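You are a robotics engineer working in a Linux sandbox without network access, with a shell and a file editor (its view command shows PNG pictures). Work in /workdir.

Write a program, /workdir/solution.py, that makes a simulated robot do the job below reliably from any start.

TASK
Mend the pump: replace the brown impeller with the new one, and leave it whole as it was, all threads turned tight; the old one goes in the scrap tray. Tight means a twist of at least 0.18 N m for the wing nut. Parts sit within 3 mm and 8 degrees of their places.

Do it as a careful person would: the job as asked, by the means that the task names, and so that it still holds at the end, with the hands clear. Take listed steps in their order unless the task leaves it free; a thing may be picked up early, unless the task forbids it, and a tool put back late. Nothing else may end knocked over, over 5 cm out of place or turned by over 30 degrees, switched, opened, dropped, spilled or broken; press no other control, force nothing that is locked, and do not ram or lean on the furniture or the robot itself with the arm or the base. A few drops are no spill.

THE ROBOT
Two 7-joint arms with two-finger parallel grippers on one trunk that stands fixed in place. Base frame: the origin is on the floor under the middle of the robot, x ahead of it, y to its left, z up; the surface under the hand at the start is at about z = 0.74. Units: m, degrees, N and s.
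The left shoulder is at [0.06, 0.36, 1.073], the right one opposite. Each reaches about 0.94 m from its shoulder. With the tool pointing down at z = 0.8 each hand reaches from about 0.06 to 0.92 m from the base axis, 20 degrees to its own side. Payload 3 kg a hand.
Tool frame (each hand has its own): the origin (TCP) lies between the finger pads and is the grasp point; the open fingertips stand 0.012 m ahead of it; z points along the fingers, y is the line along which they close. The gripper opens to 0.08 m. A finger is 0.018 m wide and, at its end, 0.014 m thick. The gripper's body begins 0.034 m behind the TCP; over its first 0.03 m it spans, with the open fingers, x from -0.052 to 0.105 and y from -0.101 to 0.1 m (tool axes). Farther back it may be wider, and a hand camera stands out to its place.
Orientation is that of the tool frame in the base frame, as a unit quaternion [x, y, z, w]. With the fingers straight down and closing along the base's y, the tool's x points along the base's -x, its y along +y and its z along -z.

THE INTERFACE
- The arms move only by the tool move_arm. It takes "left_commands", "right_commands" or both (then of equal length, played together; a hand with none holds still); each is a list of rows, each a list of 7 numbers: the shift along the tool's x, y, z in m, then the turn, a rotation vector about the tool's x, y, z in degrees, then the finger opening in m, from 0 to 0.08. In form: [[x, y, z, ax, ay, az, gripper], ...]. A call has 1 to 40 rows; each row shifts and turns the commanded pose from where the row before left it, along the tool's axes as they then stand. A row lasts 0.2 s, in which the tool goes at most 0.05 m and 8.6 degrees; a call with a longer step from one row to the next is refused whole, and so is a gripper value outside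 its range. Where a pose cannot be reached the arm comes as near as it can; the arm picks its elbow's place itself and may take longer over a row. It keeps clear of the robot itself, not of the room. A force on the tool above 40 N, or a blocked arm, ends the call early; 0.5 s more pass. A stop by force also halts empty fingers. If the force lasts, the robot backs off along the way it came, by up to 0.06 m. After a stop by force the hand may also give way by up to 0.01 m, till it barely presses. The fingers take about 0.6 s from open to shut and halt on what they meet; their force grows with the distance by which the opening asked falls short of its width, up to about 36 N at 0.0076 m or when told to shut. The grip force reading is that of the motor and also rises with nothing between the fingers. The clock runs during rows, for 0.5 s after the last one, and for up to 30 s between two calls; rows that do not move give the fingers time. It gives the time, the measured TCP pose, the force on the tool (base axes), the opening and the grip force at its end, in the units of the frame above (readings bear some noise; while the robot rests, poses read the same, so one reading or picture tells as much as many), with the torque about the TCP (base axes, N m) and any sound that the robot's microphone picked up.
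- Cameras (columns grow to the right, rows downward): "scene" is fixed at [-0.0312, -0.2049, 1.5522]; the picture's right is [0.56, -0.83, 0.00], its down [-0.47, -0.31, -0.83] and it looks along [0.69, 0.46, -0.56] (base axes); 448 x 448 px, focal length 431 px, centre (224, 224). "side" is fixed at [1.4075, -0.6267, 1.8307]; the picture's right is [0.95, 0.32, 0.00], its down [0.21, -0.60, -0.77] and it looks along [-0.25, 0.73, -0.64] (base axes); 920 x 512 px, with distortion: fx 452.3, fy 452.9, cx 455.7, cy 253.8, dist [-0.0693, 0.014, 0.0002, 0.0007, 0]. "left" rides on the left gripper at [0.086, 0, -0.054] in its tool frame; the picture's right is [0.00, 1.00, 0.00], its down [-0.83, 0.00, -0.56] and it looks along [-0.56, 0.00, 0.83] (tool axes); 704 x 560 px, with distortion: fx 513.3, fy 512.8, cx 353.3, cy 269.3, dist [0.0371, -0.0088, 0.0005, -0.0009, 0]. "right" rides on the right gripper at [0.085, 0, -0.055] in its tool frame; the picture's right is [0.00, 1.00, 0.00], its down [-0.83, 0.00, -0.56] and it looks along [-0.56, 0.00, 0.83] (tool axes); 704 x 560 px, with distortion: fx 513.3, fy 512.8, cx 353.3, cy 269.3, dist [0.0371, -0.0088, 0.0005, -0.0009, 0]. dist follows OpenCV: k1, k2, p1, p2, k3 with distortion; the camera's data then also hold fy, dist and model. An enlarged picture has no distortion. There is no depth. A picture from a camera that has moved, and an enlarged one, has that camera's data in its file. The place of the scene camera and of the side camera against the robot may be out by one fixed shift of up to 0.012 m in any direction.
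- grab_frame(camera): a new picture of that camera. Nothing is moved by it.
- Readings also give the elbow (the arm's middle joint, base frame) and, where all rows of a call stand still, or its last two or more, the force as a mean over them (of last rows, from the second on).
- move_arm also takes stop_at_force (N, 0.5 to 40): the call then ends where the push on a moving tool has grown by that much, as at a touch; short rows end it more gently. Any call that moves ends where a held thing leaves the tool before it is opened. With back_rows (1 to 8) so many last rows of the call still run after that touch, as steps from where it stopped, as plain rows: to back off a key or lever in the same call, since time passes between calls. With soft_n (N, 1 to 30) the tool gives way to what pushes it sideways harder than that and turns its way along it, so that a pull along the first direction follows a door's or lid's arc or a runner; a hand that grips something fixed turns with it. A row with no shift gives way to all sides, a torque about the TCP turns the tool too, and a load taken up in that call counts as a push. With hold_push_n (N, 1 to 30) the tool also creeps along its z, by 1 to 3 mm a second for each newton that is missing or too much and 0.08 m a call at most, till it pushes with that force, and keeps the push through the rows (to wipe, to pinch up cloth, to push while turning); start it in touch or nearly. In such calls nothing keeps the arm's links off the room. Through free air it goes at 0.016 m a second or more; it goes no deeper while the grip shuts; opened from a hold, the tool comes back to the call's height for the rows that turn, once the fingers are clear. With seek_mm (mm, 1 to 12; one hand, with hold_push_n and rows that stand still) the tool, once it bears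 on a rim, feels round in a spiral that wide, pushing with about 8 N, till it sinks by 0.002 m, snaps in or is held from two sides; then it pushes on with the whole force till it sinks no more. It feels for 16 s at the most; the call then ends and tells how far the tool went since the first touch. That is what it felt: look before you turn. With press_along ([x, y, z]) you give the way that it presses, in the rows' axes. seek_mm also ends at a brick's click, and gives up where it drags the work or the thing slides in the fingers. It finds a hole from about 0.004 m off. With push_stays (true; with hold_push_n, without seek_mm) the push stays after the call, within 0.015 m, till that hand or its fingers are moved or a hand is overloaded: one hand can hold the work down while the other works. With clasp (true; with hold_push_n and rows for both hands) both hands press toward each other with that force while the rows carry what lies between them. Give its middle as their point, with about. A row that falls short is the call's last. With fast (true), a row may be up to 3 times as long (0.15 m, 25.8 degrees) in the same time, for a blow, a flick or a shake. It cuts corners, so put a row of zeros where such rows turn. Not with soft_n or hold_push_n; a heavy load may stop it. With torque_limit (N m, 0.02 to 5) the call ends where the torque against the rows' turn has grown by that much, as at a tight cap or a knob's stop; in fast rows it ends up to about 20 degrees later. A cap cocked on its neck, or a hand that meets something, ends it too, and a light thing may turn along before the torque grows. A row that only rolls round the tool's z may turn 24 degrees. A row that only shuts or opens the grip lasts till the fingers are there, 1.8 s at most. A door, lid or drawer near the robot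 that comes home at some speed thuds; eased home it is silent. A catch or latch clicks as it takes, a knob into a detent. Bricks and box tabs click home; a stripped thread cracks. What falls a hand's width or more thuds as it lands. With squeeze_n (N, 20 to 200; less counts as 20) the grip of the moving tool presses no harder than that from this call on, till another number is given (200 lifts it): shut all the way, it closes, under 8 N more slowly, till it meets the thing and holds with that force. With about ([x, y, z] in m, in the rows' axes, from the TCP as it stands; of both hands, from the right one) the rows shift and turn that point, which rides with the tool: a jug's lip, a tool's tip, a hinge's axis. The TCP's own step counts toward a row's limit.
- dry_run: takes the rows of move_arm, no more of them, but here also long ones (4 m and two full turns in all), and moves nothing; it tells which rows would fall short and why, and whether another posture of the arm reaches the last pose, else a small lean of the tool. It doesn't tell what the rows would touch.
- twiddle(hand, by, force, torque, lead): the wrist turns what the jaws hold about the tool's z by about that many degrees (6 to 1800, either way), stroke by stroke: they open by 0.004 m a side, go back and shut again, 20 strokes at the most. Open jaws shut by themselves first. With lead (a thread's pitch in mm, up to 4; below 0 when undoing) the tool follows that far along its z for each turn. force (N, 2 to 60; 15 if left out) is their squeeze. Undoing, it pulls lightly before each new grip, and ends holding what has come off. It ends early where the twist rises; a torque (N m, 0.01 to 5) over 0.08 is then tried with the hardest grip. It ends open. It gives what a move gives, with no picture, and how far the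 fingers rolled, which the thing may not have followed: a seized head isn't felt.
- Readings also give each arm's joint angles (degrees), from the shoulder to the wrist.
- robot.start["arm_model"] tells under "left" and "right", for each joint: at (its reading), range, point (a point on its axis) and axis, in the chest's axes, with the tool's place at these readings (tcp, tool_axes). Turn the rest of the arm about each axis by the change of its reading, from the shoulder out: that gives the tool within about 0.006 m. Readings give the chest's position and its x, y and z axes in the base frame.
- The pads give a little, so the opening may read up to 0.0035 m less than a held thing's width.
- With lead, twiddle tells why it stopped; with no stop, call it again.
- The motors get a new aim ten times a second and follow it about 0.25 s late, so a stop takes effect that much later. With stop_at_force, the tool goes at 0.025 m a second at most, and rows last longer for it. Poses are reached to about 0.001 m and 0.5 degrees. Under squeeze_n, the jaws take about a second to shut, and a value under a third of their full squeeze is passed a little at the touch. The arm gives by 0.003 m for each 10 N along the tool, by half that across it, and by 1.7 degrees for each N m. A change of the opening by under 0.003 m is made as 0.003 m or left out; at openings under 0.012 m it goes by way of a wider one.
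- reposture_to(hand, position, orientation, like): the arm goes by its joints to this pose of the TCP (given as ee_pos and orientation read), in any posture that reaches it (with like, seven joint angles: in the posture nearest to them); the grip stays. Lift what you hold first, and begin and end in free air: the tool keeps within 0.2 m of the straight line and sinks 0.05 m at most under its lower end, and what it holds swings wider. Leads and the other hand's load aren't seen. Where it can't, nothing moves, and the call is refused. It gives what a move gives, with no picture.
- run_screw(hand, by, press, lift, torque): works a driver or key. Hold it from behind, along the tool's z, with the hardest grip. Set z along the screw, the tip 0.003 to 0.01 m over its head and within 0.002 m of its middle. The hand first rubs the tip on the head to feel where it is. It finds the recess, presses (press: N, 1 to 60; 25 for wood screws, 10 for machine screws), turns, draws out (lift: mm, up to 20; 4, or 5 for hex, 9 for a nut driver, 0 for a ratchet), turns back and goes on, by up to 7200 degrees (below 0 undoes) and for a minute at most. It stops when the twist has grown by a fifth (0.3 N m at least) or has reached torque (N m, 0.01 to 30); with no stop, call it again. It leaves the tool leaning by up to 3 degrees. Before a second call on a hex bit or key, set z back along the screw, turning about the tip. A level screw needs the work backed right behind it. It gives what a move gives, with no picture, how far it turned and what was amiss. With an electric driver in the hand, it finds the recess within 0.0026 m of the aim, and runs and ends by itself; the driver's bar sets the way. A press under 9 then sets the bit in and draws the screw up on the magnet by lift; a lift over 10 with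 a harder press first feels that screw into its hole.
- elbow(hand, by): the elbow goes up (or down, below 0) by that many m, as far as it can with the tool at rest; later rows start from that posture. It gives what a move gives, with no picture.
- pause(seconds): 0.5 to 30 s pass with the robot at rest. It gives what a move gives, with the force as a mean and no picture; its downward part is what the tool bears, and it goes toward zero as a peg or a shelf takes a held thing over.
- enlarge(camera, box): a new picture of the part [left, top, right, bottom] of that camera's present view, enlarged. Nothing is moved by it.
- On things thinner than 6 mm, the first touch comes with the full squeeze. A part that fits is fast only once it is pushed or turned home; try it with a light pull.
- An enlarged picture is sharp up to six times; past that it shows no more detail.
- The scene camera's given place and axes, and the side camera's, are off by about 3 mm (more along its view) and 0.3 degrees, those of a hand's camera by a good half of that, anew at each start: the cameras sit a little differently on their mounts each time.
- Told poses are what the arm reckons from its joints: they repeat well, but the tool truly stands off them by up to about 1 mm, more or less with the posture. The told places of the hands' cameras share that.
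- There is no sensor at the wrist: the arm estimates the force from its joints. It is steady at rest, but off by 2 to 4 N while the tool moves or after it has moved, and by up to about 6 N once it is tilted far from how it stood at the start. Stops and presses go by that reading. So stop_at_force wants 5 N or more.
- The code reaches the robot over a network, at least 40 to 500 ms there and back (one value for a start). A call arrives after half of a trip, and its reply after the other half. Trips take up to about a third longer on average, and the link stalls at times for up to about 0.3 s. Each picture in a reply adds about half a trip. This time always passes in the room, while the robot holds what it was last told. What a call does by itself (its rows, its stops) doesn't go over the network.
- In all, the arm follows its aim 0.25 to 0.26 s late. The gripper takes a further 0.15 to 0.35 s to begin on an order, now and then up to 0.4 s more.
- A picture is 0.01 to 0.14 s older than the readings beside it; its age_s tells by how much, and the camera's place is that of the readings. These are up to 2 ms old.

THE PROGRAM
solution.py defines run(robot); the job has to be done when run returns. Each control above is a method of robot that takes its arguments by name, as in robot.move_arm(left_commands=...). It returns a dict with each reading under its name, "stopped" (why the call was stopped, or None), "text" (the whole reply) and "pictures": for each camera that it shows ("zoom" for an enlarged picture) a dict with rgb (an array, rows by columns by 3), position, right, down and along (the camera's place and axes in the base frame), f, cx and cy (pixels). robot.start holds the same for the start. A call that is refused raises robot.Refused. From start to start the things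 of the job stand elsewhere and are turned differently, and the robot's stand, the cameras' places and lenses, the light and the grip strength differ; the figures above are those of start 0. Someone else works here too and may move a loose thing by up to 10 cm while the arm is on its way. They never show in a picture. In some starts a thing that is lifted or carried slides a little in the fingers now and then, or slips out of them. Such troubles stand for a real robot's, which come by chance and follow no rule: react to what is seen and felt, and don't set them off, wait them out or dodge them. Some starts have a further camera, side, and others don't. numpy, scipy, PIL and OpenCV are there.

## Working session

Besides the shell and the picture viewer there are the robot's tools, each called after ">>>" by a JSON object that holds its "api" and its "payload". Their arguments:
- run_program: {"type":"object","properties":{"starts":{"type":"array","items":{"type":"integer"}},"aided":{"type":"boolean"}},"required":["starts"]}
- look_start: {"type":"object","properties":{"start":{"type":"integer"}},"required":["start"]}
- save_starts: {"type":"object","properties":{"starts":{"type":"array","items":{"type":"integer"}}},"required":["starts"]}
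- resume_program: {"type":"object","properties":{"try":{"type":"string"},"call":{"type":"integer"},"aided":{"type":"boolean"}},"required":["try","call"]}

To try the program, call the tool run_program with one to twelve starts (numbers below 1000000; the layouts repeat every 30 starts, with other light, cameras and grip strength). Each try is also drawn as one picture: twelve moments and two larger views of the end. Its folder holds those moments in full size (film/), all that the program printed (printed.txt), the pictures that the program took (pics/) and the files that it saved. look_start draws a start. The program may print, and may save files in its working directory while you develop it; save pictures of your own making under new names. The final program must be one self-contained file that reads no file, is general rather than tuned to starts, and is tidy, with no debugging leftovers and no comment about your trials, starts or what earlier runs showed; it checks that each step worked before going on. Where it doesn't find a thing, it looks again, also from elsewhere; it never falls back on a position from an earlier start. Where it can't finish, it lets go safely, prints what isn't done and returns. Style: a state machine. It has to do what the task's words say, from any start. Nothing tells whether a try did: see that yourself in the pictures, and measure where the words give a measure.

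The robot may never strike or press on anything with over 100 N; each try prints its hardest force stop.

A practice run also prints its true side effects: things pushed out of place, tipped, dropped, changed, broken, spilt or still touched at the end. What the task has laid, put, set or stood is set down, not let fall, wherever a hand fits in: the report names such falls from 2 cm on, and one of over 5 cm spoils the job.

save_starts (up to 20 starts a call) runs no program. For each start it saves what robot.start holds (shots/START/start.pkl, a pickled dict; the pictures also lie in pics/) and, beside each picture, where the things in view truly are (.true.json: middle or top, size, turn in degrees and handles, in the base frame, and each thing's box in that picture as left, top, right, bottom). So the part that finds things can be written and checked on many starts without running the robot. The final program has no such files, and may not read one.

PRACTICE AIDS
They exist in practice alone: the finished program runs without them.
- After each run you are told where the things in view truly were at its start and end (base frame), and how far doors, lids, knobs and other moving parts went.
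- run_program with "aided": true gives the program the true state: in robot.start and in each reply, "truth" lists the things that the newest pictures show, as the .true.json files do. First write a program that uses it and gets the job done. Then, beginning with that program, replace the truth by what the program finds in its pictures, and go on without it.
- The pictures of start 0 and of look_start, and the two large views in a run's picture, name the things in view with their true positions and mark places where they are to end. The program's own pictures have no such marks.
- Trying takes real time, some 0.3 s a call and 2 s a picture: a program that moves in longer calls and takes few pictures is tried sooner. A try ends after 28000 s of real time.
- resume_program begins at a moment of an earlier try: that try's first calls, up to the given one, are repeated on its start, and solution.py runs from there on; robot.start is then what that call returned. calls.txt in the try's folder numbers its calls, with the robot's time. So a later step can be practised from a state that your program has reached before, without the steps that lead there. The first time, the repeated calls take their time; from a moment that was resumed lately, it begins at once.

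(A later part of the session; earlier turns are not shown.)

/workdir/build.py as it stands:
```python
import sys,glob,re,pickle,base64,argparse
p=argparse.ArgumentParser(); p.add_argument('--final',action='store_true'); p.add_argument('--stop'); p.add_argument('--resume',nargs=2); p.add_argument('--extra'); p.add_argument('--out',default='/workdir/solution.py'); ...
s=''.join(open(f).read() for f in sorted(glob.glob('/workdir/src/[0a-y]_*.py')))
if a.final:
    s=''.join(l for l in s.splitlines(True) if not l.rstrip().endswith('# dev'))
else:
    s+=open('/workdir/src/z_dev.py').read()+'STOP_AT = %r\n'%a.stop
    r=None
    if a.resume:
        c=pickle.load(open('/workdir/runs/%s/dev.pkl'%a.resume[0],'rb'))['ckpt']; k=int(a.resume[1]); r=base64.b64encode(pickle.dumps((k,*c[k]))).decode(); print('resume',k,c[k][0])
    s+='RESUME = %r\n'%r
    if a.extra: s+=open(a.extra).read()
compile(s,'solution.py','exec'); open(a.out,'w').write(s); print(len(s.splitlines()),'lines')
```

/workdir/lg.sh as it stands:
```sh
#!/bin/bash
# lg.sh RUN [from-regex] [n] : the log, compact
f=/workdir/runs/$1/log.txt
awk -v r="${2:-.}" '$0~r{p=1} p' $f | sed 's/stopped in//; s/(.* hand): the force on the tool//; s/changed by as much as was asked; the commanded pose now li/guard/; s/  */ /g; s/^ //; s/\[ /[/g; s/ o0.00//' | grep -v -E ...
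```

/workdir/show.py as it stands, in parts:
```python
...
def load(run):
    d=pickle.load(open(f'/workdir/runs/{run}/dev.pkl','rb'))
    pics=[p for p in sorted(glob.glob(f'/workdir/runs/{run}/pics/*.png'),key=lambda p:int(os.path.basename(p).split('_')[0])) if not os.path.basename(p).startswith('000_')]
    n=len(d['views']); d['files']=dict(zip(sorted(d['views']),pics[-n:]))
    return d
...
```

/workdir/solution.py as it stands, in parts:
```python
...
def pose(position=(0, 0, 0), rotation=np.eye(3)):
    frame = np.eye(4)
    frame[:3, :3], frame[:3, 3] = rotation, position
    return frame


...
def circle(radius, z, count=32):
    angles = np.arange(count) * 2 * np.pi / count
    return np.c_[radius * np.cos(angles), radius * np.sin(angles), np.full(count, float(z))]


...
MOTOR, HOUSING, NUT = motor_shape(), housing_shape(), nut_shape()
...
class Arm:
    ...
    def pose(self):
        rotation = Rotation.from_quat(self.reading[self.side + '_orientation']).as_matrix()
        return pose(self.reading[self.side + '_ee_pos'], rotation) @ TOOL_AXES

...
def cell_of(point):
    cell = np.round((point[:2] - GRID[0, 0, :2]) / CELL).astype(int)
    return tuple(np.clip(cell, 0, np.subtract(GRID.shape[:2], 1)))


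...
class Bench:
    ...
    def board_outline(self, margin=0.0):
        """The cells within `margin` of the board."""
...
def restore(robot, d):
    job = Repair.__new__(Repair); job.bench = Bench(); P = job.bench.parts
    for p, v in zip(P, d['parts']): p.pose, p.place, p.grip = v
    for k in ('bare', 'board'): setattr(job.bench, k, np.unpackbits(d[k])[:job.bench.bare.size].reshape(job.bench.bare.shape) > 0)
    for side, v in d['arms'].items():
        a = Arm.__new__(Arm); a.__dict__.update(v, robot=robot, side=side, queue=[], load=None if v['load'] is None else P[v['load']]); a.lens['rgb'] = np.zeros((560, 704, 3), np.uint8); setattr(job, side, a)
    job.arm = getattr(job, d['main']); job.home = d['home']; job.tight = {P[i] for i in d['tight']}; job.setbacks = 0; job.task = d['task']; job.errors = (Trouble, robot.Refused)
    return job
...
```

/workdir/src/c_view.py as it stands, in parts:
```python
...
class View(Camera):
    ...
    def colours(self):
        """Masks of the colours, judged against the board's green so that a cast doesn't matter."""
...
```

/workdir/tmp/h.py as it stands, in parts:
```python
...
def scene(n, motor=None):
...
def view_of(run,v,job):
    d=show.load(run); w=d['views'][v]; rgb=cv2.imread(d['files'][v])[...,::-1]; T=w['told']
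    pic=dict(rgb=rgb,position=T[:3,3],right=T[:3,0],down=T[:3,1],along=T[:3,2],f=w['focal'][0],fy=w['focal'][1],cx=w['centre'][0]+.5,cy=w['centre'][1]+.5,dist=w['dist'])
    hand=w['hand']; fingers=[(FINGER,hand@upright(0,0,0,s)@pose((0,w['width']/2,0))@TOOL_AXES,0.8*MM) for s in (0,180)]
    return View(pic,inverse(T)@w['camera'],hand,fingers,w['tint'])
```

```bash
cd /workdir && ls runs | tail -5 && ./lg.sh 027_start0 'take_off_nuts' 200 'wings|settle|pump \(|nut pull' | tail -60
```

```text
026_start4
026_start7
027_start0
027_start15
027_start4
20 #13 ===== take_off_nuts
22 #14 elbow left [-35.7, 20.7, 57.8, 127.9, -25.7, 43.4, -162.0] [-30.8, 18.3, 52.7, 128.2, -21.6, 42.3, -164.8] [0.2 0. -0.1]
25 #17 seated wing nut 1 (609.4 133.3 806.8) y-121.0 t0.4 s0.89 n135 v8
25 #17 on seat (0.0 -0.1 -0.1) y0.0 t0.3
74 #45 stop left row 7 (left hand): the torque grew by the amount asked; the commanded pose is now the measured one [0.6 -1. -0.3] (609.7 133.2 836.6)
74 #45 spin stopped
77 #48 seated wing nut 1 (609.5 133.0 809.0) y-50.4 t0.2 s0.94 n156 v16
77 #48 on seat (0.0 -0.1 2.1) y70.6 t0.2
161 #95 short left [-0.0018 0.0015 0.0007 0.0003 0.0001 -0.0079] (480.0 -9.7 814.8) y-146.4 t0.2 [21.5, 28.5, 18.8, 123.9, -18.2, 30.0, -91.9] []
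163 #98 load wing nut 1 (0.6 -0.0 -24.7) y179.7 t0.4 s0.88 n66 v28
163 #98 grip moved [0.32 -0.21 0.06] [-0.3 0.4 -0.2]
167 #100 set down wing nut 1 short 0.1 [-1.4 2.1 1.7] (480.0 -10.0 750.0) y33.5 t0.0
169 #101 ===== take_off_nuts
173 #104 seated wing nut 2 (562.4 215.1 806.7) y-121.1 t0.1 s0.94 n157 v30
173 #104 on seat (-0.0 0.0 -0.0) y-0.0 t0.1
302 #175 short left [-0.0022 -0.002 -0.0009 0.002 0.001 -0.0136] (650.1 -9.7 815.1) y-137.1 t0.2 [40.6, 45.4, -10.3, 90.5, 10.2, 45.0, -110.3] []
303 #178 load wing nut 2 (0.6 0.1 -24.3) y180.0 t0.5 s0.91 n68 v47
303 #178 grip moved [0.24 -0.18 0.71] [-0.4 0.6 -0.2]
307 #180 set down wing nut 2 short -0.1 [-0.8 2.4 1.3] (650.0 -10.0 750.0) y43.0 t0.0
310 #181 ===== take_off_nuts
313 #184 seated wing nut 3 (515.2 136.5 806.9) y-120.6 t0.2 s0.93 n156 v49
313 #184 on seat (0.1 -0.0 0.0) y0.1 t0.1
337 #198 stop left row 8 (left hand): the torque grew by the amount asked; the commanded pose is now the measured one [-0.2 0.5 0. ] (515.1 135.6 836.
337 #198 spin stopped
339 #201 seated wing nut 3 (515.1 136.6 807.8) y-22.4 t0.3 s0.94 n153 v54
339 #201 on seat (0.1 -0.0 0.8) y98.4 t0.2
442 #257 elbow left [66.3, 10.3, -39.6, 135.4, 10.5, 37.3, -140.0] [66.3, 10.3, -39.6, 135.4, 10.5, 37.3, -140.0] [0. 0.1 -0.1]
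445 #258 short left [0.0025 -0.001 -0.0002 -0.0009 0.0009 -0.0098] (519.7 350.1 815.2) y-136.3 t0.4 [44.9, 20.6, -38.6, 143.3, 32.2, 24.0, -157.5] []
447 #261 load wing nut 3 (0.8 0.1 -25.3) y0.1 t0.5 s0.90 n69 v69
447 #261 grip moved [1.01 -0.4 -0.15] [-0.8 -0.2 -0.2]
451 #263 set down wing nut 3 short -0.1 [-1.1 0. 1.1] (520.0 350.0 750.0) y-135.9 t0.0
453 #264 ===== take_off_nuts
453 #264 ===== take_off_housing
455 #266 elbow left [58.4, 5.3, -56.2, 145.0, 8.4, 31.9, -140.9] [58.4, 5.3, -56.2, 145.0, 8.4, 31.9, -140.9] [0. 0. -0.1]
467 #274 grasp housing 0.0294 [-0.9 0.9 1.7]
470 #275 PRINT take_off_housing: there is no room for the housing
470 #275 ===== recover
471 #276 PRINT recover: there is no room for the housing
471 #276 ===== recover
473 #277 PRINT recover: there is no room for the housing
473 #277 ===== recover
473 #277 PRINT recover: there is no room for the housing
473 #277 ===== recover
473 #277 PRINT recover: there is no room for the housing
473 #277 ===== recover
473 #277 PRINT recover: there is no room for the housing
476 #278 stop left row 12 changed by as much as was asked; the commanded pose now l [-0.1 1.5 2.2] (563.5 161.4 855.2) y-30.6 t0.2
482 #282 elbow left [91.4, 11.1, -71.5, 124.9, 13.1, 52.4, -18.4] [47.7, 4.1, -26.4, 125.2, 2.1, 51.3, -10.6] [0. 0.2 -0.2]
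486 #283 PRINT Not done: take off the housing; pull off the brown impeller; lay the brown impeller in the scrap tray; set the new impeller on the shaf
```

View /workdir/runs/027_start0/film.png

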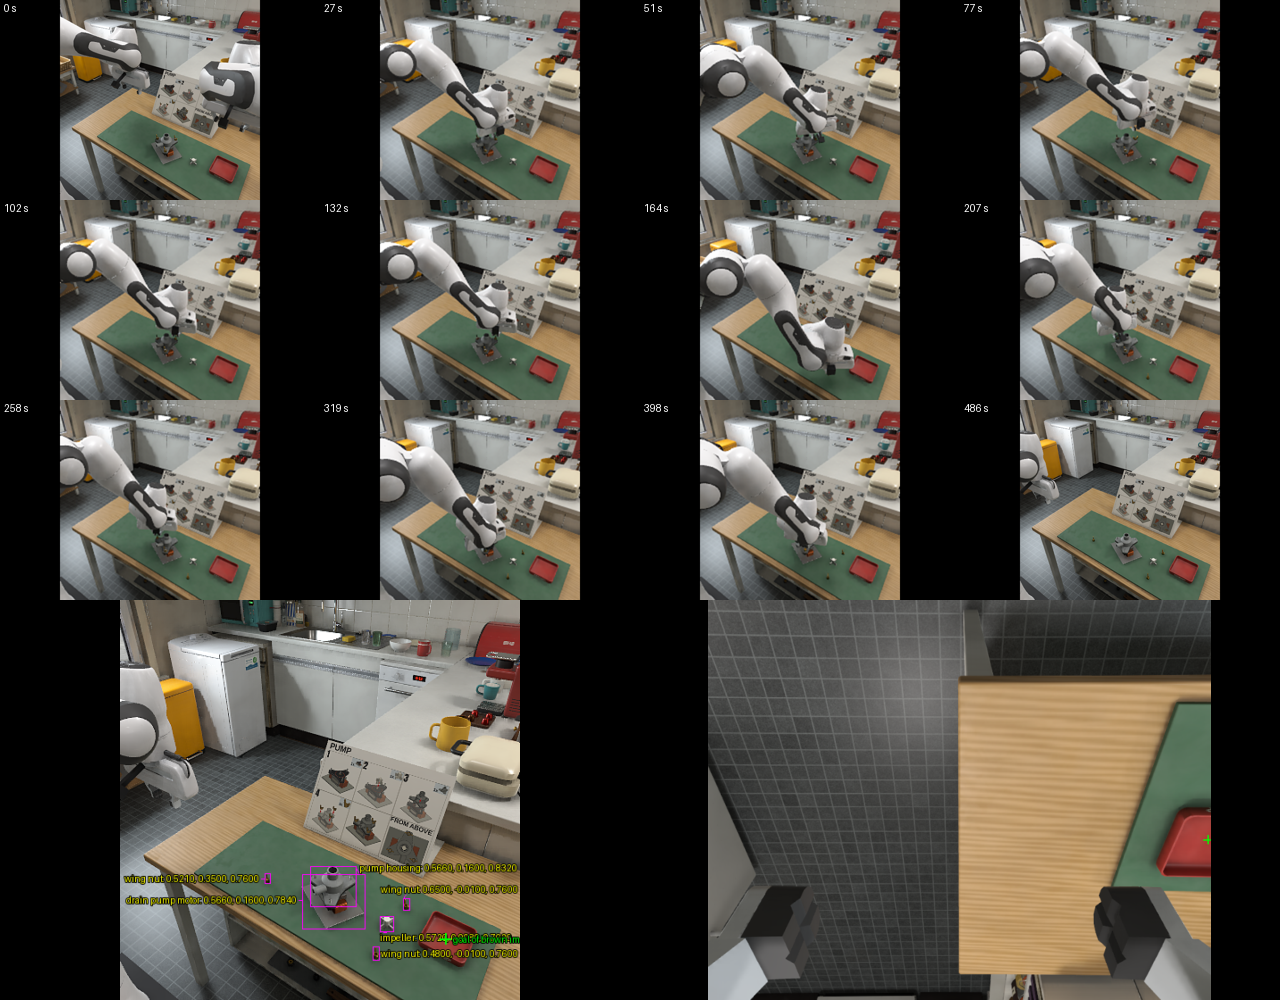

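```bash
cd /workdir && cat tmp/h.py; cat > tmp/t11.py <<'EOF'
import pickle,numpy as np,cv2,sys
exec(open('/workdir/solution.py').read())
d=pickle.load(open('/workdir/runs/027_start0/dev.pkl','rb'))
class R: Refused=Exception
ims=[]
for k in (13,101,181,264,275):
    job=restore(R(),d['ckpt'][k][1]); b=job.bench
    im=np.dstack([b.bare*255,b.board*255,b.board_outline()*255]).astype(np.uint8)
    room=b.room(b.housing)
    im[room>=HOUSING.radius+0.008]=(0,0,255)
    for p in b.parts:
        if p.pose is not None: cv2.circle(im,cell_of(p.pose[:3,3])[::-1],2,(255,0,0),-1)
    ims.append(im[::-1,::-1]); print(k,HOUSING.radius,room.max())
cv2.imwrite('tmp/m.png',cv2.resize(np.vstack(ims),None,fx=2,fy=2,interpolation=0))
EOF
python3 tmp/t11.py; ./lg.sh 027_start0 '.' 16
```

```text
"""offline harness"""
import sys,pickle,json,glob,subprocess,numpy as np,cv2
sys.path.insert(0,'/workdir')
subprocess.run('python3 /workdir/build.py --out /workdir/tmp/sol.py >/dev/null',shell=True)
exec(open('/workdir/tmp/sol.py').read())
import show
class Fake:
    class Refused(Exception): pass
    def __init__(s,n): s.start=pickle.load(open(f'/workdir/shots/{n}/start.pkl','rb'))
    def dry_run(s,**k): return dict(text='ok')
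def things(n):
    T={}
    for f in glob.glob(f'/workdir/shots/{n}/pics/*.true.json'):
        for t in json.load(open(f))['things']:
            if 'centre' in t: T[t['name']]=t
    return T
def scene(n, motor=None):
    job=Repair(Fake(n)); b=job.bench; T=things(n)
    m=T['drain pump motor']; b.put_motor(upright(*(motor or m['centre'][:2]),BOARD_Z,m['yaw'])); b.motor.place='bench'
    t=T['scrap tray']; b.tray.pose=upright(*t['centre'][:2],BOARD_Z,t['yaw']); b.tray.place='bench'
    if 'impeller' in T:
        t=T['impeller']; b.new.pose=upright(*t['centre'][:2],BOARD_Z,t['yaw']); b.new.place='bench'
    t=T['green parts board']; q=carry(inverse(upright(*t['centre'],t['yaw'])),GRID)
    b.board=(abs(q[...,0])<t['size'][0]/2)&(abs(q[...,1])<t['size'][1]/2); b.bare=b.board.copy()
    job.arm=max(job.arms,key=job.spare_at_studs)
    for a in job.arms: a.calibrated=True
    return job
def view_of(run,v,job):
    d=show.load(run); w=d['views'][v]; rgb=cv2.imread(d['files'][v])[...,::-1]; T=w['told']
    pic=dict(rgb=rgb,position=T[:3,3],right=T[:3,0],down=T[:3,1],along=T[:3,2],f=w['focal'][0],fy=w['focal'][1],cx=w['centre'][0]+.5,cy=w['centre'][1]+.5,dist=w['dist'])
    hand=w['hand']; fingers=[(FINGER,hand@upright(0,0,0,s)@pose((0,w['width']/2,0))@TOOL_AXES,0.8*MM) for s in (0,180)]
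    return View(pic,inverse(T)@w['camera'],hand,fingers,w['tint'])
13 0.07033477173344574 0.07689149
101 0.07033477173344574 0.07689149
181 0.07033477173344574 0.08
264 0.07033477173344574 0.08
275 0.07033477173344574 0.08
0 #0 ===== survey
6 #3 spot motor (561.4 158.7 748.0) y-121.2 t0.5 s0.68 o0.86 n463 v1
6 #3 spot scrap tray (607.0 -135.1 750.1) y90.0 t0.0 s0.61 o0.30 n31 v1
6 #3 spot new impeller (568.9 5.9 749.9) y69.6 t0.6 s0.79 o0.88 n152 v1
9 #5 spot motor (562.1 160.4 746.7) y-121.1 t0.3 s0.71 o0.84 n507 v2
9 #5 spot scrap tray (611.5 -135.0 745.5) y-0.6 t0.4 s0.56 o0.91 n71 v2
9 #5 spot new impeller (569.1 5.9 749.9) y70.3 t0.6 s0.73 o0.84 n134 v2
9 #5 ===== calibrate
20 #13 calibrate (563.2 161.2 750.0) y-121.1 t0.1 s0.75 n1549 v6
20 #13 mount left (0.2 4.0 0.4) y0.1 t0.3 [0.24 0.17 0.08]
20 #13 ===== draw_pump_near
20 #13 ===== take_off_nuts
22 #14 elbow left [-35.7, 20.7, 57.8, 127.9, -25.7, 43.4, -162.0] [-30.8, 18.3, 52.7, 128.2, -21.6, 42.3, -164.8] [0.2 0. -0.1]
25 #16 pump (563.2 161.2 749.9) y-121.1 t0.0 s0.84 n334 v7
25 #17 seated wing nut 1 (609.4 133.3 806.8) y-121.0 t0.4 s0.89 n135 v8
25 #17 on seat (0.0 -0.1 -0.1) y0.0 t0.3
```

View /workdir/tmp/m.png

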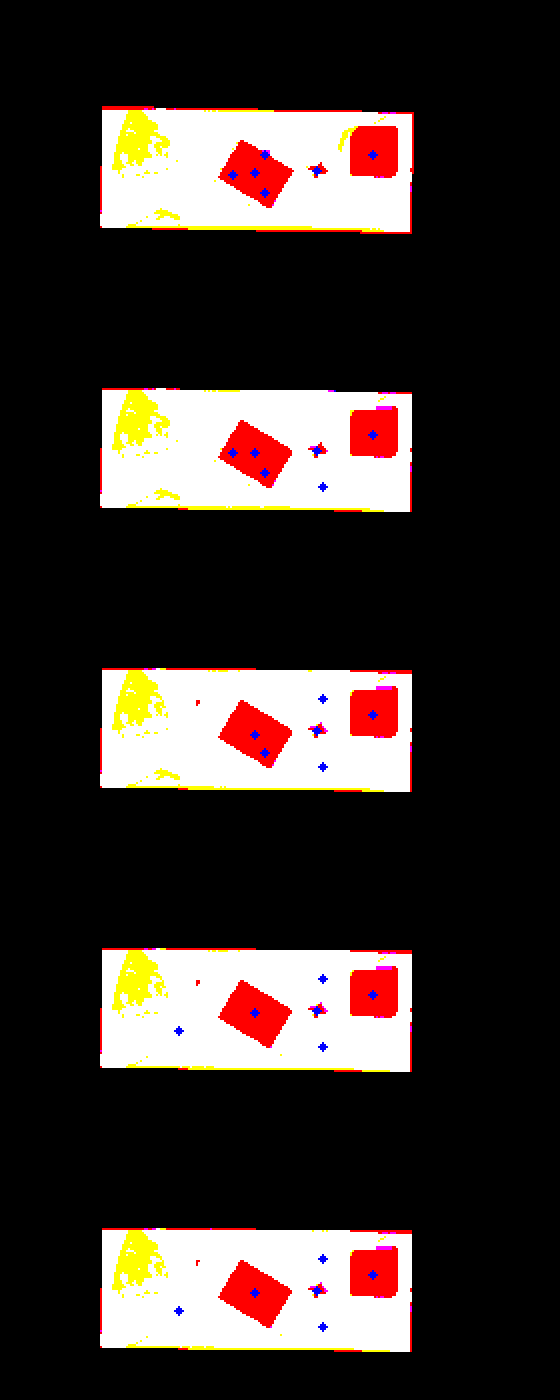

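```bash
cd /workdir && cat > tmp/t12.py <<'EOF'
exec(open('/workdir/tmp/h.py').read())
job=scene(0)
ims=[]
for v in (1,2,3,4,5,6):
    w=view_of('027_start0',v,job)
    g=w.colours['green']
    im=w.rgb.copy(); 
    ims.append(np.vstack([im,np.dstack([g*255]*3).astype(np.uint8)]))
    print(v,w.tint)
cv2.imwrite('tmp/m.png',cv2.resize(np.hstack(ims),None,fx=0.42,fy=0.42,interpolation=cv2.INTER_AREA)[...,::-1])
EOF
python3 tmp/t12.py
```

```text
1 [-0.24934149 -0.2304616 ]
2 [-0.24255705 -0.23159742]
3 [-0.24464417 -0.22751188]
4 [-0.23599577 -0.22811317]
5 [-0.24055123 -0.23212552]
6 [-0.2541101 -0.2393117]
```

View /workdir/tmp/m.png

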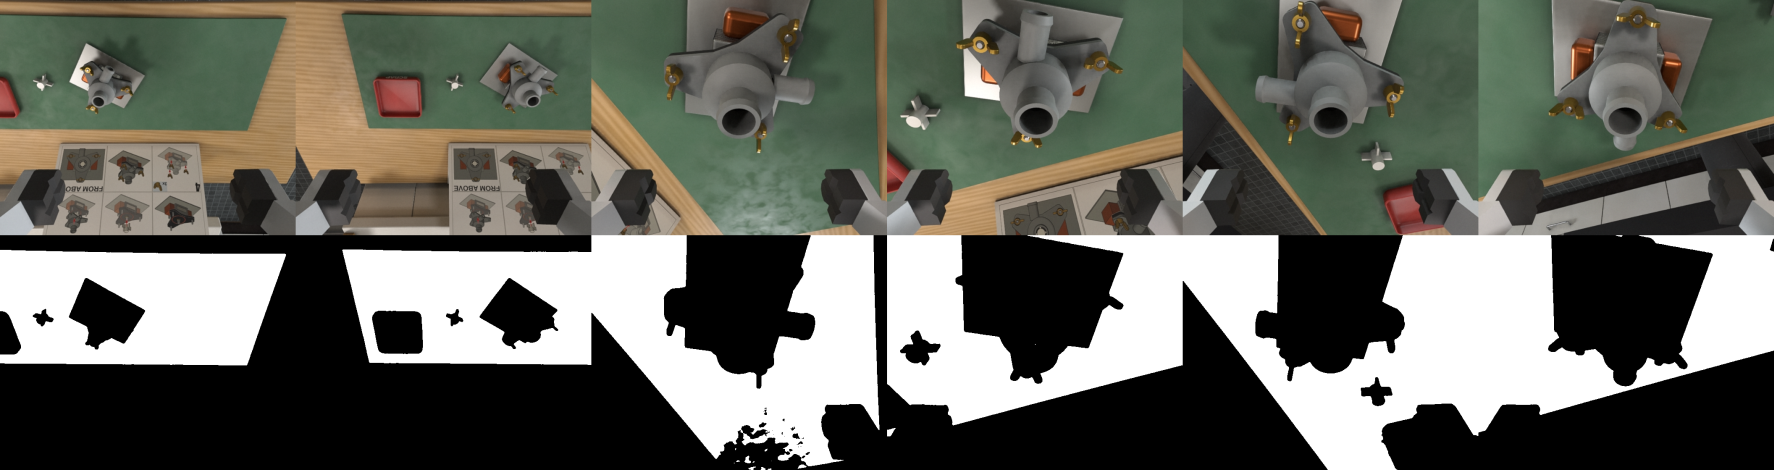

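```bash
cd /workdir && ./lg.sh 027_start15 'take_off_housing' 400 'wings|settle|pump \(|nut pull|elbow|twist \[' | cut -c1-140 | head -190
```

```text
630 #286 ===== take_off_housing
642 #292 grasp housing 0.0295 [-0.3 0.1 1.7]
649 #295 load housing (0.6 1.0 -54.1) y-90.2 t0.3 s0.83 n231 v84
649 #295 grip moved [0.23 1.01 -0.14] [-0.1 0.1 -0. ]
654 #297 set down housing short -0.2 [0. -0.6 3.7] (630.0 60.0 750.0) y-98.7 t0.0
657 #298 ===== pull_old_impeller
660 #301 seated brown impeller (739.4 -89.6 803.9) y-92.9 t0.2 s0.90 n161 v86
660 #301 on seat (0.0 -0.0 0.0) y0.0 t0.2
676 #308 grasp brown impeller 0.015 [0.4 -0.7 -0.2]
694 #313 pulled [0.1 -0.5 29.6] [0.1 -0.9 -1.4] -0.2 0.015
700 #316 ===== scrap_old_impeller
705 #317 short left [-0.0017 -0.0005 -0.0016 -0.006 0. 0.002 ] (360.0 467.9 1080.0) y0.0 t0.0 [-0.3, -44.7, -17.2, 155.2, -13.2, 68.7, -7.9]
710 #319 short right [-0.0026 0.0005 0. 0.0072 -0.0009 -0.0056] (714.4 -295.5 936.8) y53.4 t0.0 [9.2, 27.5, -4.1, 100.5, 1.9, 52.1, -49.3] [
712 #321 refit scrap tray (737.5 -260.2 744.7) y90.1 t1.1 s0.46 o0.87 n56 v87
712 #321 spot scrap tray (735.3 -251.7 749.3) y89.9 t0.2 s0.85 o0.84 n100 v87
712 #322 load brown impeller (-16.6 0.8 -24.3) y175.5 t35.0 s0.87 n126 v88
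712 #322 grip moved [-2.62 0.85 1.1 ] [-0.6 5.3 -2.4]
718 #325 load brown impeller (-16.7 0.8 -24.2) y176.1 t35.3 s0.86 n119 v90
718 #325 grip moved [-0.02 -0.05 0.05] [0.3 0.3 0.4]
724 #327 set down brown impeller short 0.6 [0.2 0.8 0. ] (590.0 -120.0 750.0) y-145.1 t0.0
729 #330 refit brown impeller (588.5 -120.1 749.9) y-145.7 t0.2 s0.77 o0.95 n140 v91
732 #331 short right [0.0019 0. -0.0011 -0.004 0.0004 -0.0032] (588.5 -120.1 804.4) y-10.7 t0.0 [56.5, 35.2, -31.0, 118.9, 32.2, 34.2, 13.5]
733 #333 refit brown impeller (588.5 -120.0 750.1) y-145.7 t0.3 s0.80 o0.98 n293 v92
733 #333 refit brown impeller (588.8 -120.1 749.7) y-145.7 t0.4 s0.87 o0.98 n160 v92
745 #339 grasp brown impeller 0.015 [-0.1 -1.1 0.7]
750 #342 refit scrap tray (735.4 -251.8 748.7) y90.0 t0.5 s0.86 o0.97 n111 v93
750 #343 load brown impeller (0.9 0.8 -26.7) y-135.6 t0.3 s0.87 n92 v94
750 #343 grip moved [0.65 0.77 -0.58] [-0.1 0.5 -0.5]
754 #345 tray share 0.99
760 #347 stop right row 8 changed by as much as was asked; the commanded pose now l [-1. -0.6 1.2] (736.4 -253.1 780.2) y54.0 t0.1
761 #348 set down brown impeller short 0.7 [-0.8 -0.5 1.1] (735.4 -251.8 752.7) y-81.5 t0.0
766 #351 refit scrap tray (735.7 -251.9 749.0) y89.9 t0.5 s0.86 o0.96 n110 v96
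766 #351 refit brown impeller (736.7 -251.3 752.8) y-81.2 t0.0 s0.74 o0.99 n136 v96
766 #351 ===== fit_new_impeller
770 #353 refit new impeller (539.3 -94.7 744.6) y-89.3 t17.7 s0.27 o0.62 n50 v97
770 #353 spot new impeller (535.3 -91.8 747.0) y-179.9 t18.2 s0.83 o0.72 n151 v97
774 #355 refit new impeller (535.3 -91.8 747.1) y-179.9 t18.2 s0.83 o0.77 n150 v98
776 #357 refit new impeller (535.5 -91.7 747.0) y-179.9 t18.2 s0.83 o0.73 n303 v99
776 #357 refit new impeller (536.2 -91.4 746.6) y-179.9 t18.2 s0.91 o0.74 n166 v99
787 #363 grasp new impeller 0.015 [-1.3 -0.4 0.9]
789 #365 load new impeller (-0.9 0.8 -26.8) y134.7 t1.1 s0.86 n97 v100
789 #365 grip moved [-0.54 0.84 -0.23] [0.1 1. -0. ]
796 #370 load new impeller (-1.8 0.7 -31.0) y134.8 t2.4 s0.91 n115 v103
796 #370 grip moved [-0.93 -0.1 -4.2 ] [-0.2 1.3 0.1]
803 #373 probe new impeller sunk 2.7 [-1.7 -1.8 3.7]
805 #374 stop right row 6 changed by as much as was asked; the commanded pose now l [-2.1 -2.1 2.5] (739.4 -89.9 846.9) y40.1 t2.3
806 #375 down new impeller short 5.6 [-2.8 -1.6 2.1]
806 #375 PRINT fit_new_impeller: the new impeller does not go onto the shaft
806 #375 ===== recover
811 #379 load new impeller (-4.4 0.7 -30.6) y134.8 t9.0 s0.84 n108 v105
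811 #379 grip moved [-2.58 0.01 0.37] [0. 6.7 0. ]
817 #381 set down new impeller short -0.1 [-1.1 -0.8 4.8] (590.0 -40.0 750.0) y-179.1 t0.0
819 #382 ===== fit_new_impeller
821 #384 refit new impeller (590.2 -39.3 750.2) y-179.0 t0.3 s0.84 o0.97 n153 v106
824 #386 refit new impeller (590.2 -39.3 750.3) y-179.0 t0.3 s0.87 o0.96 n318 v107
824 #386 refit new impeller (590.4 -39.1 750.1) y-179.0 t0.2 s0.91 o0.96 n167 v107
835 #392 grasp new impeller 0.015 [-0.4 -1.2 1.8]
838 #394 load new impeller (-0.3 0.8 -27.2) y135.1 t0.3 s0.85 n96 v108
838 #394 grip moved [-0.45 0.82 -0.27] [0. 0.1 -0. ]
844 #399 load new impeller (-0.4 0.8 -27.2) y135.1 t0.2 s0.90 n101 v111
844 #399 grip moved [-0.05 -0.01 0.02] [-0. -0.1 0.1]
851 #402 probe new impeller sunk 2.7 [-1.9 -0.8 2.7]
853 #403 down new impeller short 2.8 [-4.9 -1.6 9.4]
856 #404 ===== press_new_impeller
858 #407 seated new impeller (736.8 -91.2 813.7) y-95.1 t1.1 s0.93 n165 v113
858 #407 on seat (-0.1 0.2 9.7) y0.2 t1.0
868 #410 stop right row 21 changed by as much as was asked; the commanded pose now [-3. 0.2 3.9] (737.1 -91.8 841.7) y66.5 t0.1
868 #410 pressed -9.4 9.7 [-3. 0.2 3.9]
872 #414 seated new impeller (736.5 -91.1 804.6) y-95.2 t0.9 s0.95 n168 v115
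872 #414 on seat (0.0 -0.1 0.6) y0.0 t0.8
872 #414 ===== fit_housing
876 #416 refit housing (629.2 59.8 750.2) y-98.0 t0.1 s0.78 o0.99 n268 v116
879 #418 refit housing (629.1 59.8 750.2) y-98.0 t0.1 s0.75 o0.99 n503 v117
879 #418 refit housing (629.0 59.9 750.2) y-98.1 t0.1 s0.77 o0.99 n250 v117
890 #424 grasp housing 0.0285 [-1. -1.5 1.2]
892 #426 load housing (-1.4 0.8 -54.5) y150.0 t0.3 s0.77 n216 v118
892 #426 grip moved [-1.18 0.83 -0.24] [0. 0.1 0. ]
899 #430 load housing (-1.4 0.8 -54.6) y150.0 t0.4 s0.76 n215 v120
899 #430 grip moved [-0.02 -0.02 -0.04] [-0. 0.1 0.1]
908 #435 probe housing sunk 3.3 [-2. -0.1 1.4]
911 #436 down housing short -0.5 [-0.3 -2.4 4.4]
916 #439 seated housing (736.6 -90.9 802.2) y-94.5 t0.1 s0.73 n250 v121
916 #439 on seat (-0.1 -0.0 0.1) y0.7 t0.0
916 #439 ===== put_on_nuts
921 #441 refit wing nut 1 (599.9 -218.8 749.8) y0.2 t0.3 s0.80 o0.89 n126 v122
923 #443 refit wing nut 1 (599.8 -219.0 749.9) y-0.0 t0.5 s0.82 o0.96 n265 v123
923 #443 refit wing nut 1 (599.8 -219.0 749.9) y-0.1 t0.5 s0.92 o0.96 n149 v123
932 #447 grasp wing nut 1 0.0025 [-0.9 -0.7 0.4]
934 #449 load wing nut 1 (0.3 0.5 -25.0) y0.1 t0.8 s0.93 n71 v124
934 #449 grip moved [-0.22 0.52 0.09] [-0.6 0.6 0.1]
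942 #453 load wing nut 1 (0.5 0.6 -25.1) y0.6 t0.4 s0.91 n66 v126
942 #453 grip moved [0.23 0.07 -0.16] [0.1 -0.9 0.4]
942 #453 stud (790.4 -96.0 749.9) y-95.1 t0.1 s0.84 n27 v126
951 #458 probe wing nut 1 sunk 0.5 [-3.4 -1. 5.5]
954 #459 stop right row 3 (right hand): it sank and bears again, or is held from two sides; the commanded pose is now t [-0.8 0.6 1.7] (791.
956 #460 seek wing nut 1 sunk 6.2 [-0.9 0.6 1. ] [-0.2 -1.1] None
957 #461 down wing nut 1 short -0.2 [-1.3 0.4 3.7]
963 #462 nut started -160 5.4 [-0.4 -0.4 4. ] 0.25
968 #466 seated wing nut 1 (790.8 -95.6 812.2) y-75.3 t0.4 s0.90 n142 v128
968 #466 on seat (0.0 0.1 5.3) y19.5 t0.3
1077 #513 stroke -180 twist 0.04 yaw 65.0
1108 #525 stroke -181 twist 0.02 yaw -115.3
1123 #533 stop right row 4 (right hand): the torque grew by the amount asked; the commanded pose is now the measured one [-1.3 -1.6 1. ] (79
1131 #537 stroke -21 twist 0.01 yaw -136.1
1145 #544 stop right row 8 (right hand): the torque grew by the amount asked; the commanded pose is now the measured one [-0.6 -0.8 1.1] (79
1153 #548 stroke -45 twist 0.06 yaw 178.5
1163 #554 stop right row 2 (right hand): the torque grew by the amount asked; the commanded pose is now the measured one [0.3 -2.6 1.3] (791
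1171 #558 stroke -7 twist 0.10 yaw 171.8
1182 #565 stop right row 2 (right hand): the torque grew by the amount asked; the commanded pose is now the measured one [-1.3 1. 0.2] (791.
1190 #569 stroke -7 twist 0.27 yaw 165.9
1203 #577 stop right row 2 (right hand): the torque grew by the amount asked; the commanded pose is now the measured one [-0.7 -1. 2.7] (790
1211 #581 stroke -5 twist 0.19 yaw 162.3
1224 #589 stop right row 2 (right hand): the torque grew by the amount asked; the commanded pose is now the measured one [-1.5 -0.3 0.3] (78
1232 #593 stroke -5 twist 0.44 yaw 158.8
1245 #601 stop right row 2 (right hand): the torque grew by the amount asked; the commanded pose is now the measured one [-0.8 -1.3 2.4] (78
1254 #605 stroke -5 twist 0.44 yaw 154.9
1256 #608 seated wing nut 1 (788.0 -93.1 806.8) y62.9 t0.4 s0.88 n124 v148
1256 #608 on seat (0.0 0.1 -0.3) y156.3 t0.4
1256 #608 ===== put_on_nuts
1262 #610 refit wing nut 2 (619.6 -279.4 749.8) y142.5 t0.0 s0.79 o0.57 n120 v149
1265 #612 refit wing nut 2 (619.3 -279.3 750.5) y142.5 t0.3 s0.82 o0.75 n258 v150
1265 #612 refit wing nut 2 (619.7 -279.7 749.9) y142.6 t0.4 s0.92 o0.75 n151 v150
1276 #618 grasp wing nut 2 0.0025 [-0.8 -0.7 1. ]
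1278 #620 load wing nut 2 (0.7 0.9 -26.2) y-179.5 t1.3 s0.93 n70 v151
1278 #620 grip moved [0.87 0.86 -0.67] [0.8 1.2 0.3]
1288 #624 load wing nut 2 (1.3 0.7 -26.8) y-179.3 t0.9 s0.88 n66 v153
1288 #624 grip moved [0.6 -0.18 -0.62] [-0.8 -0.4 0.2]
1288 #624 stud (708.5 -42.7 749.9) y-93.5 t0.3 s0.93 n31 v153
1294 #627 probe wing nut 2 sunk 1.3 [-2.3 -1.6 4.3]
1300 #628 stop right row 3 (right hand): it sank and bears again, or is held from two sides; the commanded pose is now t [-4.1 -2.8 3.7] (70
1302 #629 seek wing nut 2 sunk 6.6 [-3.4 -2.5 3.1] [-4.1 -2.5] None
1303 #630 down wing nut 2 short -0.6 [-4.3 -3.2 4.9]
1311 #631 nut started -277 4.4 [-2.2 -2.9 1.4] 0.13
1316 #635 seated wing nut 2 (704.8 -43.0 812.3) y-68.8 t0.5 s0.92 n153 v155
1316 #635 on seat (0.1 0.1 5.0) y22.9 t0.4
1417 #677 stroke -178 twist 0.20 yaw -110.9
1438 #688 stroke -6 twist 0.05 yaw -118.6
1464 #700 stroke -174 twist 0.03 yaw 67.6
1483 #707 stop right row 24 (right hand): the torque grew by the amount asked; the commanded pose is now the measured on [1.3 0.3 -0.5] (700
1491 #711 stroke -138 twist 0.19 yaw -71.1
1502 #717 stop right row 2 (right hand): the torque grew by the amount asked; the commanded pose is now the measured one [-1.4 -1.1 2.6] (69
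1510 #721 stroke -5 twist 0.24 yaw -75.4
1530 #732 stroke -7 twist 0.32 yaw -80.3
1542 #740 stop right row 2 (right hand): the torque grew by the amount asked; the commanded pose is now the measured one [0.8 0.1 1.9] (696.
1550 #744 stroke -5 twist 0.48 yaw -83.4
1554 #747 seated wing nut 2 (698.0 -39.3 807.0) y8.2 t0.7 s0.89 n141 v172
1554 #747 on seat (0.1 0.1 0.1) y98.6 t0.7
1554 #747 ===== put_on_nuts
1560 #749 refit wing nut 3 (580.7 -180.4 749.5) y124.6 t0.4 s0.82 o0.84 n132 v173
1563 #751 refit wing nut 3 (580.7 -180.7 750.2) y124.5 t0.4 s0.81 o0.94 n263 v174
1563 #751 refit wing nut 3 (580.4 -180.4 749.8) y124.4 t0.3 s0.90 o0.95 n146 v174
1571 #755 grasp wing nut 3 0.0025 [-0.7 0.5 1.5]
1573 #757 load wing nut 3 (-1.1 0.6 -25.4) y-0.1 t0.6 s0.92 n80 v175
1573 #757 grip moved [-1.07 0.62 -0.16] [-0.4 0.6 -0.2]
1579 #761 load wing nut 3 (-1.4 0.7 -24.9) y-0.4 t0.8 s0.91 n80 v177
1579 #761 grip moved [-0.3 0.06 0.42] [0.5 -1.1 -0.3]
1579 #761 stud (696.7 -130.9 750.1) y-90.5 t0.2 s0.87 n28 v177
1587 #765 probe wing nut 3 sunk 3.1 [1.6 -2.1 1.9]
1589 #766 down wing nut 3 short 0.2 [-1.4 -3.6 6.5]
1596 #767 nut started -223 5.4 [-3.1 -3.1 3.1] -0.11
1602 #771 seated wing nut 3 (696.0 -130.1 812.2) y-74.9 t0.3 s0.93 n151 v179
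1602 #771 on seat (0.1 -0.0 5.2) y16.0 t0.1
1627 #784 seated wing nut 3 (695.3 -130.1 811.3) y-38.1 t0.2 s0.91 n143 v184
1627 #784 on seat (0.1 -0.1 4.4) y53.2 t0.2
1717 #822 stroke -181 twist -0.01 yaw 63.6
1746 #834 stroke -180 twist 0.14 yaw -116.3
1768 #846 stroke -7 twist 0.04 yaw -122.5
1781 #854 stop right row 3 (right hand): the torque grew by the amount asked; the commanded pose is now the measured one [-1.6 1. 0.8] (690.
1789 #858 stroke -10 twist 0.11 yaw -132.1
1797 #863 stop right row 3 (right hand): the torque grew by the amount asked; the commanded pose is now the measured one [-0.1 -1.3 2.4] (69
1806 #867 stroke -12 twist 0.27 yaw -143.8
1818 #875 stop right row 2 (right hand): the torque grew by the amount asked; the commanded pose is now the measured one [-0.9 -0.3 0.8] (68
1827 #879 stroke -6 twist 0.32 yaw -148.3
1845 #889 stroke -7 twist 0.50 yaw -153.0
1847 #892 seated wing nut 3 (690.3 -128.3 806.9) y-64.6 t0.2 s0.91 n142 v200
1847 #892 on seat (0.1 -0.1 -0.1) y29.5 t0.1
1847 #892 ===== put_on_nuts
1847 #892 ===== put_pump_back
1864 #900 grasp housing 0.0295 [-2.1 -1.4 1.6]
1874 #904 ===== inspect
1880 #907 refit scrap tray (735.6 -251.8 749.2) y90.0 t0.5 s0.88 o0.96 n113 v203
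1880 #907 refit brown impeller (736.5 -251.2 752.9) y-81.2 t0.2 s0.76 o0.99 n139 v203
1890 #910 PRINT The pump is mended.
```

```bash
cd /workdir && cat ed.py && grep -h "size up wing" runs/026_start{0,2,13}/log.txt | awk '$8+0>790' | head; ./lg.sh 027_start4 'take_off_housing' 400 'wings|settle|pump \(|nut pull|twist \[|stop |grip moved|on seat|refit|load' | cut -c1-150 | head -120
```

```text
def sub(p,*pairs):
    p='/workdir/src/'+p; s=open(p).read()
    for a,b in zip(pairs[::2],pairs[1::2]):
        if isinstance(a,tuple):
            i=s.index(a[0]); j=s.index(a[1],i) if a[1] else len(s); s=s[:i]+b+s[j:]
        else:
            assert s.count(a)==1,(p,a,s.count(a)); s=s.replace(a,b)
    open(p,'w').write(s)
495 #284 ===== take_off_housing
509 #292 grasp housing 0.0294 [-0.9 -0.6 1.9]
516 #295 elbow left [91.0, 26.8, -82.7, 141.6, 41.3, 42.5, -2.4] [28.3, 2.6, -22.5, 144.1, 1.9, 33.3, 25.5] [0.4 0. 0.2]
523 #299 set down housing short 0.2 [-1.6 -1.1 0.5] (600.0 140.0 750.0) y-67.6 t0.0
525 #300 ===== pull_old_impeller
528 #303 seated brown impeller (523.6 313.6 803.5) y-69.0 t0.3 s0.92 n162 v81
541 #310 grasp brown impeller 0.0151 [-3.3 -0.9 0.6]
558 #315 pulled [-0.3 0.5 31.7] [-1.1 -0.7 -0.2] 0.6 0.0151
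562 #318 ===== scrap_old_impeller
567 #319 short right [0.0018 -0.0008 -0.0006 0.004 0.004 -0.002 ] (360.0 -468.0 1080.0) y0.0 t0.0 [8.9, -48.1, -25.2, 155.5, -19.8, 70.7, -1.9] []
575 #324 short left [-0.002 -0.0013 -0.0013 -0.0019 0.0038 -0.0042] (562.6 -33.1 831.5) y-83.0 t30.2 [14.1, 34.2, 24.5, 117.8, 41.3, 14.1, -89.2] []
576 #326 tray share 0.91
580 #328 set down brown impeller short 0.5 [-0.1 -0.8 3.6] (562.7 -33.3 753.1) y-51.6 t0.0
585 #331 ===== fit_new_impeller
595 #338 grasp new impeller 0.0149 [-1.8 -1.5 2.1]
607 #348 probe new impeller sunk 2.9 [-2.3 -0.8 2.9]
609 #349 down new impeller short 1.2 [-5.8 -1.1 10.7]
612 #350 ===== press_new_impeller
614 #353 seated new impeller (522.9 314.0 811.5) y-68.2 t0.4 s0.91 n160 v93
621 #356 pressed -7.6 7.9 [-4.3 -2.2 5.4]
624 #360 seated new impeller (523.0 314.2 803.9) y-68.3 t0.0 s0.93 n163 v95
624 #360 ===== fit_housing
639 #370 grasp housing 0.0294 [-1. 0.8 0.2]
653 #381 probe housing sunk 3.1 [-1.7 -1.2 1.5]
656 #382 down housing short -0.4 [-3. -0.2 2.2]
660 #385 seated housing (522.7 313.7 801.7) y-68.4 t0.0 s0.83 n288 v101
660 #385 ===== put_on_nuts
675 #395 grasp wing nut 1 0.0027 [-2.1 0.3 0.4]
684 #401 stud (573.3 333.6 749.7) y-68.4 t0.1 s0.86 n28 v106
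691 #406 probe wing nut 1 sunk 3.2 [-0.5 0.3 1.3]
692 #407 down wing nut 1 short 0.4 [-1.5 0.4 2. ]
697 #408 nut started -119 6.1 [0.2 -0.8 4.2] 0.09
701 #412 seated wing nut 1 (573.3 333.0 812.6) y-8.4 t0.3 s0.95 n161 v108
719 #424 seated wing nut 1 (573.5 332.8 812.1) y41.9 t0.2 s0.96 n161 v111
806 #468 stroke -183 twist 0.09 yaw -74.0
832 #480 stroke -141 twist 0.03 yaw 145.2
854 #492 stroke -78 twist 0.00 yaw 67.6
874 #504 stroke -82 twist 0.22 yaw -15.0
896 #518 stroke -5 twist 0.24 yaw -18.8
914 #530 stroke -6 twist 0.32 yaw -23.1
932 #542 stroke -5 twist 0.37 yaw -26.3
935 #545 seated wing nut 1 (572.4 333.5 806.9) y86.5 t0.6 s0.94 n146 v129
935 #545 ===== put_on_nuts
944 #551 spot wing nut 2 (689.9 516.4 749.3) y38.6 t0.1 s0.84 o0.70 n120 v132
958 #561 grasp wing nut 2 0.0027 [-2.3 -1.6 2.8]
965 #567 stud (479.2 346.6 750.2) y-68.5 t0.2 s0.80 n26 v137
973 #572 probe wing nut 2 sunk 3.4 [-1.6 -2.2 1.3]
974 #573 down wing nut 2 short -0.1 [-2.8 -1.9 3.1]
978 #574 nut started -240 5.9 [0. -1.3 0.5] 0.27
983 #578 seated wing nut 2 (478.6 346.2 812.1) y-22.9 t0.4 s0.93 n157 v139
1000 #590 seated wing nut 2 (478.7 346.5 811.6) y42.9 t0.3 s0.89 n142 v142
1024 #603 seated wing nut 2 (478.5 346.6 810.7) y20.8 t0.4 s0.90 n142 v147
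1103 #643 stroke -114 twist 0.02 yaw 176.6
1124 #655 stroke -69 twist 0.01 yaw 107.0
1142 #665 stroke -40 twist 0.01 yaw 66.5
1162 #675 stroke -124 twist -0.01 yaw -57.5
1180 #687 stroke -8 twist 0.13 yaw -65.8
1195 #697 stroke -8 twist 0.22 yaw -72.7
1213 #709 stroke -5 twist 0.17 yaw -76.9
1230 #721 stroke -5 twist 0.35 yaw -80.4
1247 #733 stroke -5 twist 0.33 yaw -83.8
1250 #736 seated wing nut 2 (475.8 347.1 806.4) y29.5 t0.4 s0.92 n131 v165
1250 #736 ===== put_on_nuts
1254 #738 elbow left [-96.9, 26.8, 93.0, 150.4, -44.3, 40.0, -92.8] [-119.9, 6.2, 119.9, 153.1, -10.6, 30.3, -116.7] [0.3 0.1 0. ]
1259 #740 elbow left [-132.2, 6.8, 133.5, 123.7, -5.7, 61.2, 4.3] [-132.2, 6.8, 133.5, 123.7, -5.7, 61.2, 4.3] [0. 0. -0.1]
1263 #741 unwind left [-7.7, -4.7, 7.5, 123.9, 0.8, 60.8, -0.6] (579.9 360.3 1072.7) y0.1 t0.1
1276 #750 grasp wing nut 3 0.0027 [-2.5 -0.4 2.5]
1284 #756 stud (510.4 262.3 749.7) y-68.2 t0.2 s0.88 n29 v170
1291 #761 probe wing nut 3 sunk 3.0 [-2.2 -1.2 2.6]
1293 #762 down wing nut 3 short 0.5 [-4.7 -3.7 5.7]
1298 #763 nut started -187 5.9 [-3.5 -2.6 4.6] 0.08
1304 #767 seated wing nut 3 (510.3 262.2 812.4) y-17.0 t0.3 s0.91 n145 v172
1320 #779 seated wing nut 3 (510.3 262.1 812.4) y32.8 t0.2 s0.95 n156 v175
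1339 #791 seated wing nut 3 (510.2 262.2 811.5) y32.5 t0.2 s0.95 n156 v178
1353 #800 seated wing nut 3 (510.0 262.0 811.0) y20.4 t0.1 s0.94 n149 v182
1424 #834 stroke -184 twist 0.05 yaw -83.2
1451 #846 stroke -181 twist 0.02 yaw 96.8
1472 #858 stroke -53 twist 0.16 yaw 44.3
1486 #868 stroke -5 twist 0.24 yaw 40.2
1504 #880 stroke -5 twist 0.19 yaw 36.5
1521 #892 stroke -5 twist 0.31 yaw 32.9
1538 #904 stroke -5 twist 0.32 yaw 29.0
1540 #907 seated wing nut 3 (507.1 263.4 806.8) y-39.0 t0.2 s0.94 n147 v197
1540 #907 ===== put_on_nuts
1540 #907 ===== put_pump_back
1540 #907 ===== inspect
1544 #909 elbow left [-51.3, 6.1, 62.3, 145.4, -10.2, 32.0, 8.0] [-51.3, 6.1, 62.3, 145.4, -10.2, 32.0, 8.0] [0. 0. 0.]
1549 #912 elbow left [-17.6, 38.3, 59.4, 110.4, -40.6, 55.2, -21.6] [7.7, 24.6, 29.8, 112.3, -16.4, 47.1, -36.5] [0.3 -0.2 -0.1]
1556 #915 PRINT The pump is mended.
```

```bash
cd /workdir && grep -h -B1 -A2 "neither hand" runs/026_start{0,2,13}/log.txt | grep -E "size up|neither" | head -12 | cut -c1-150; grep -h "size up wing" runs/026_start{0,2,13}/log.txt | grep -E " 80[0-9]\.[0-9]\)" | head -20
```

```text
  565 #314 size up wing nut 2 (554.1 197.9 806.8) y0.2 t0.6 s0.76 o0.00 n357 v92
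  565 #314 TROUBLE neither hand can get at the wing nut 2
  650 #363 size up wing nut 2 (554.0 197.9 806.8) y0.3 t0.2 s0.78 o0.00 n373 v113
  650 #363 TROUBLE neither hand can get at the wing nut 2
  700 #390 size up wing nut 2 (553.9 197.7 806.7) y0.1 t0.2 s0.80 o0.00 n375 v124
  700 #390 TROUBLE neither hand can get at the wing nut 2
  711 #396 size up wing nut 2 (554.1 197.9 806.7) y0.2 t0.3 s0.79 o0.00 n374 v127
  711 #396 FAILED neither hand can get at the wing nut 2 ([([0.554, 0.198, 0.817], -180.0, 0)], array([0.5541, 0.1979, 0.817 ]))
  506 #262 size up wing nut 2 (722.6 175.0 807.2) y33.8 t0.5 s0.76 o0.00 n362 v73
  506 #262 TROUBLE neither hand can get at the wing nut 2
  520 #268 size up wing nut 2 (722.7 174.9 807.0) y33.8 t0.3 s0.80 o0.00 n381 v76
  520 #268 TROUBLE neither hand can get at the wing nut 2
  553 #308 size up wing nut 2 (554.0 197.9 806.7) y0.1 t0.1 s0.79 o0.00 n373 v89
  565 #314 size up wing nut 2 (554.1 197.9 806.8) y0.2 t0.6 s0.76 o0.00 n357 v92
  650 #363 size up wing nut 2 (554.0 197.9 806.8) y0.3 t0.2 s0.78 o0.00 n373 v113
  700 #390 size up wing nut 2 (553.9 197.7 806.7) y0.1 t0.2 s0.80 o0.00 n375 v124
  711 #396 size up wing nut 2 (554.1 197.9 806.7) y0.2 t0.3 s0.79 o0.00 n374 v127
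  493 #256 size up wing nut 2 (722.9 174.9 806.8) y33.8 t0.3 s0.80 o0.00 n377 v70
  506 #262 size up wing nut 2 (722.6 175.0 807.2) y33.8 t0.5 s0.76 o0.00 n362 v73
  520 #268 size up wing nut 2 (722.7 174.9 807.0) y33.8 t0.3 s0.80 o0.00 n381 v76
  533 #274 size up wing nut 2 (722.7 175.0 807.2) y33.8 t0.1 s0.77 o0.00 n367 v79
  547 #280 size up wing nut 2 (722.7 174.8 807.0) y33.7 t0.4 s0.79 o0.00 n374 v82
  845 #464 size up wing nut 2 (716.3 120.6 807.3) y53.4 t0.4 s0.72 o0.00 n344 v124
  856 #470 size up wing nut 2 (716.1 120.6 807.3) y53.6 t0.4 s0.74 o0.00 n352 v127
  869 #476 size up wing nut 2 (716.2 120.6 806.9) y53.7 t0.3 s0.77 o0.00 n368 v130
  881 #482 size up wing nut 2 (716.3 120.7 807.2) y53.5 t0.5 s0.72 o0.00 n345 v133
```

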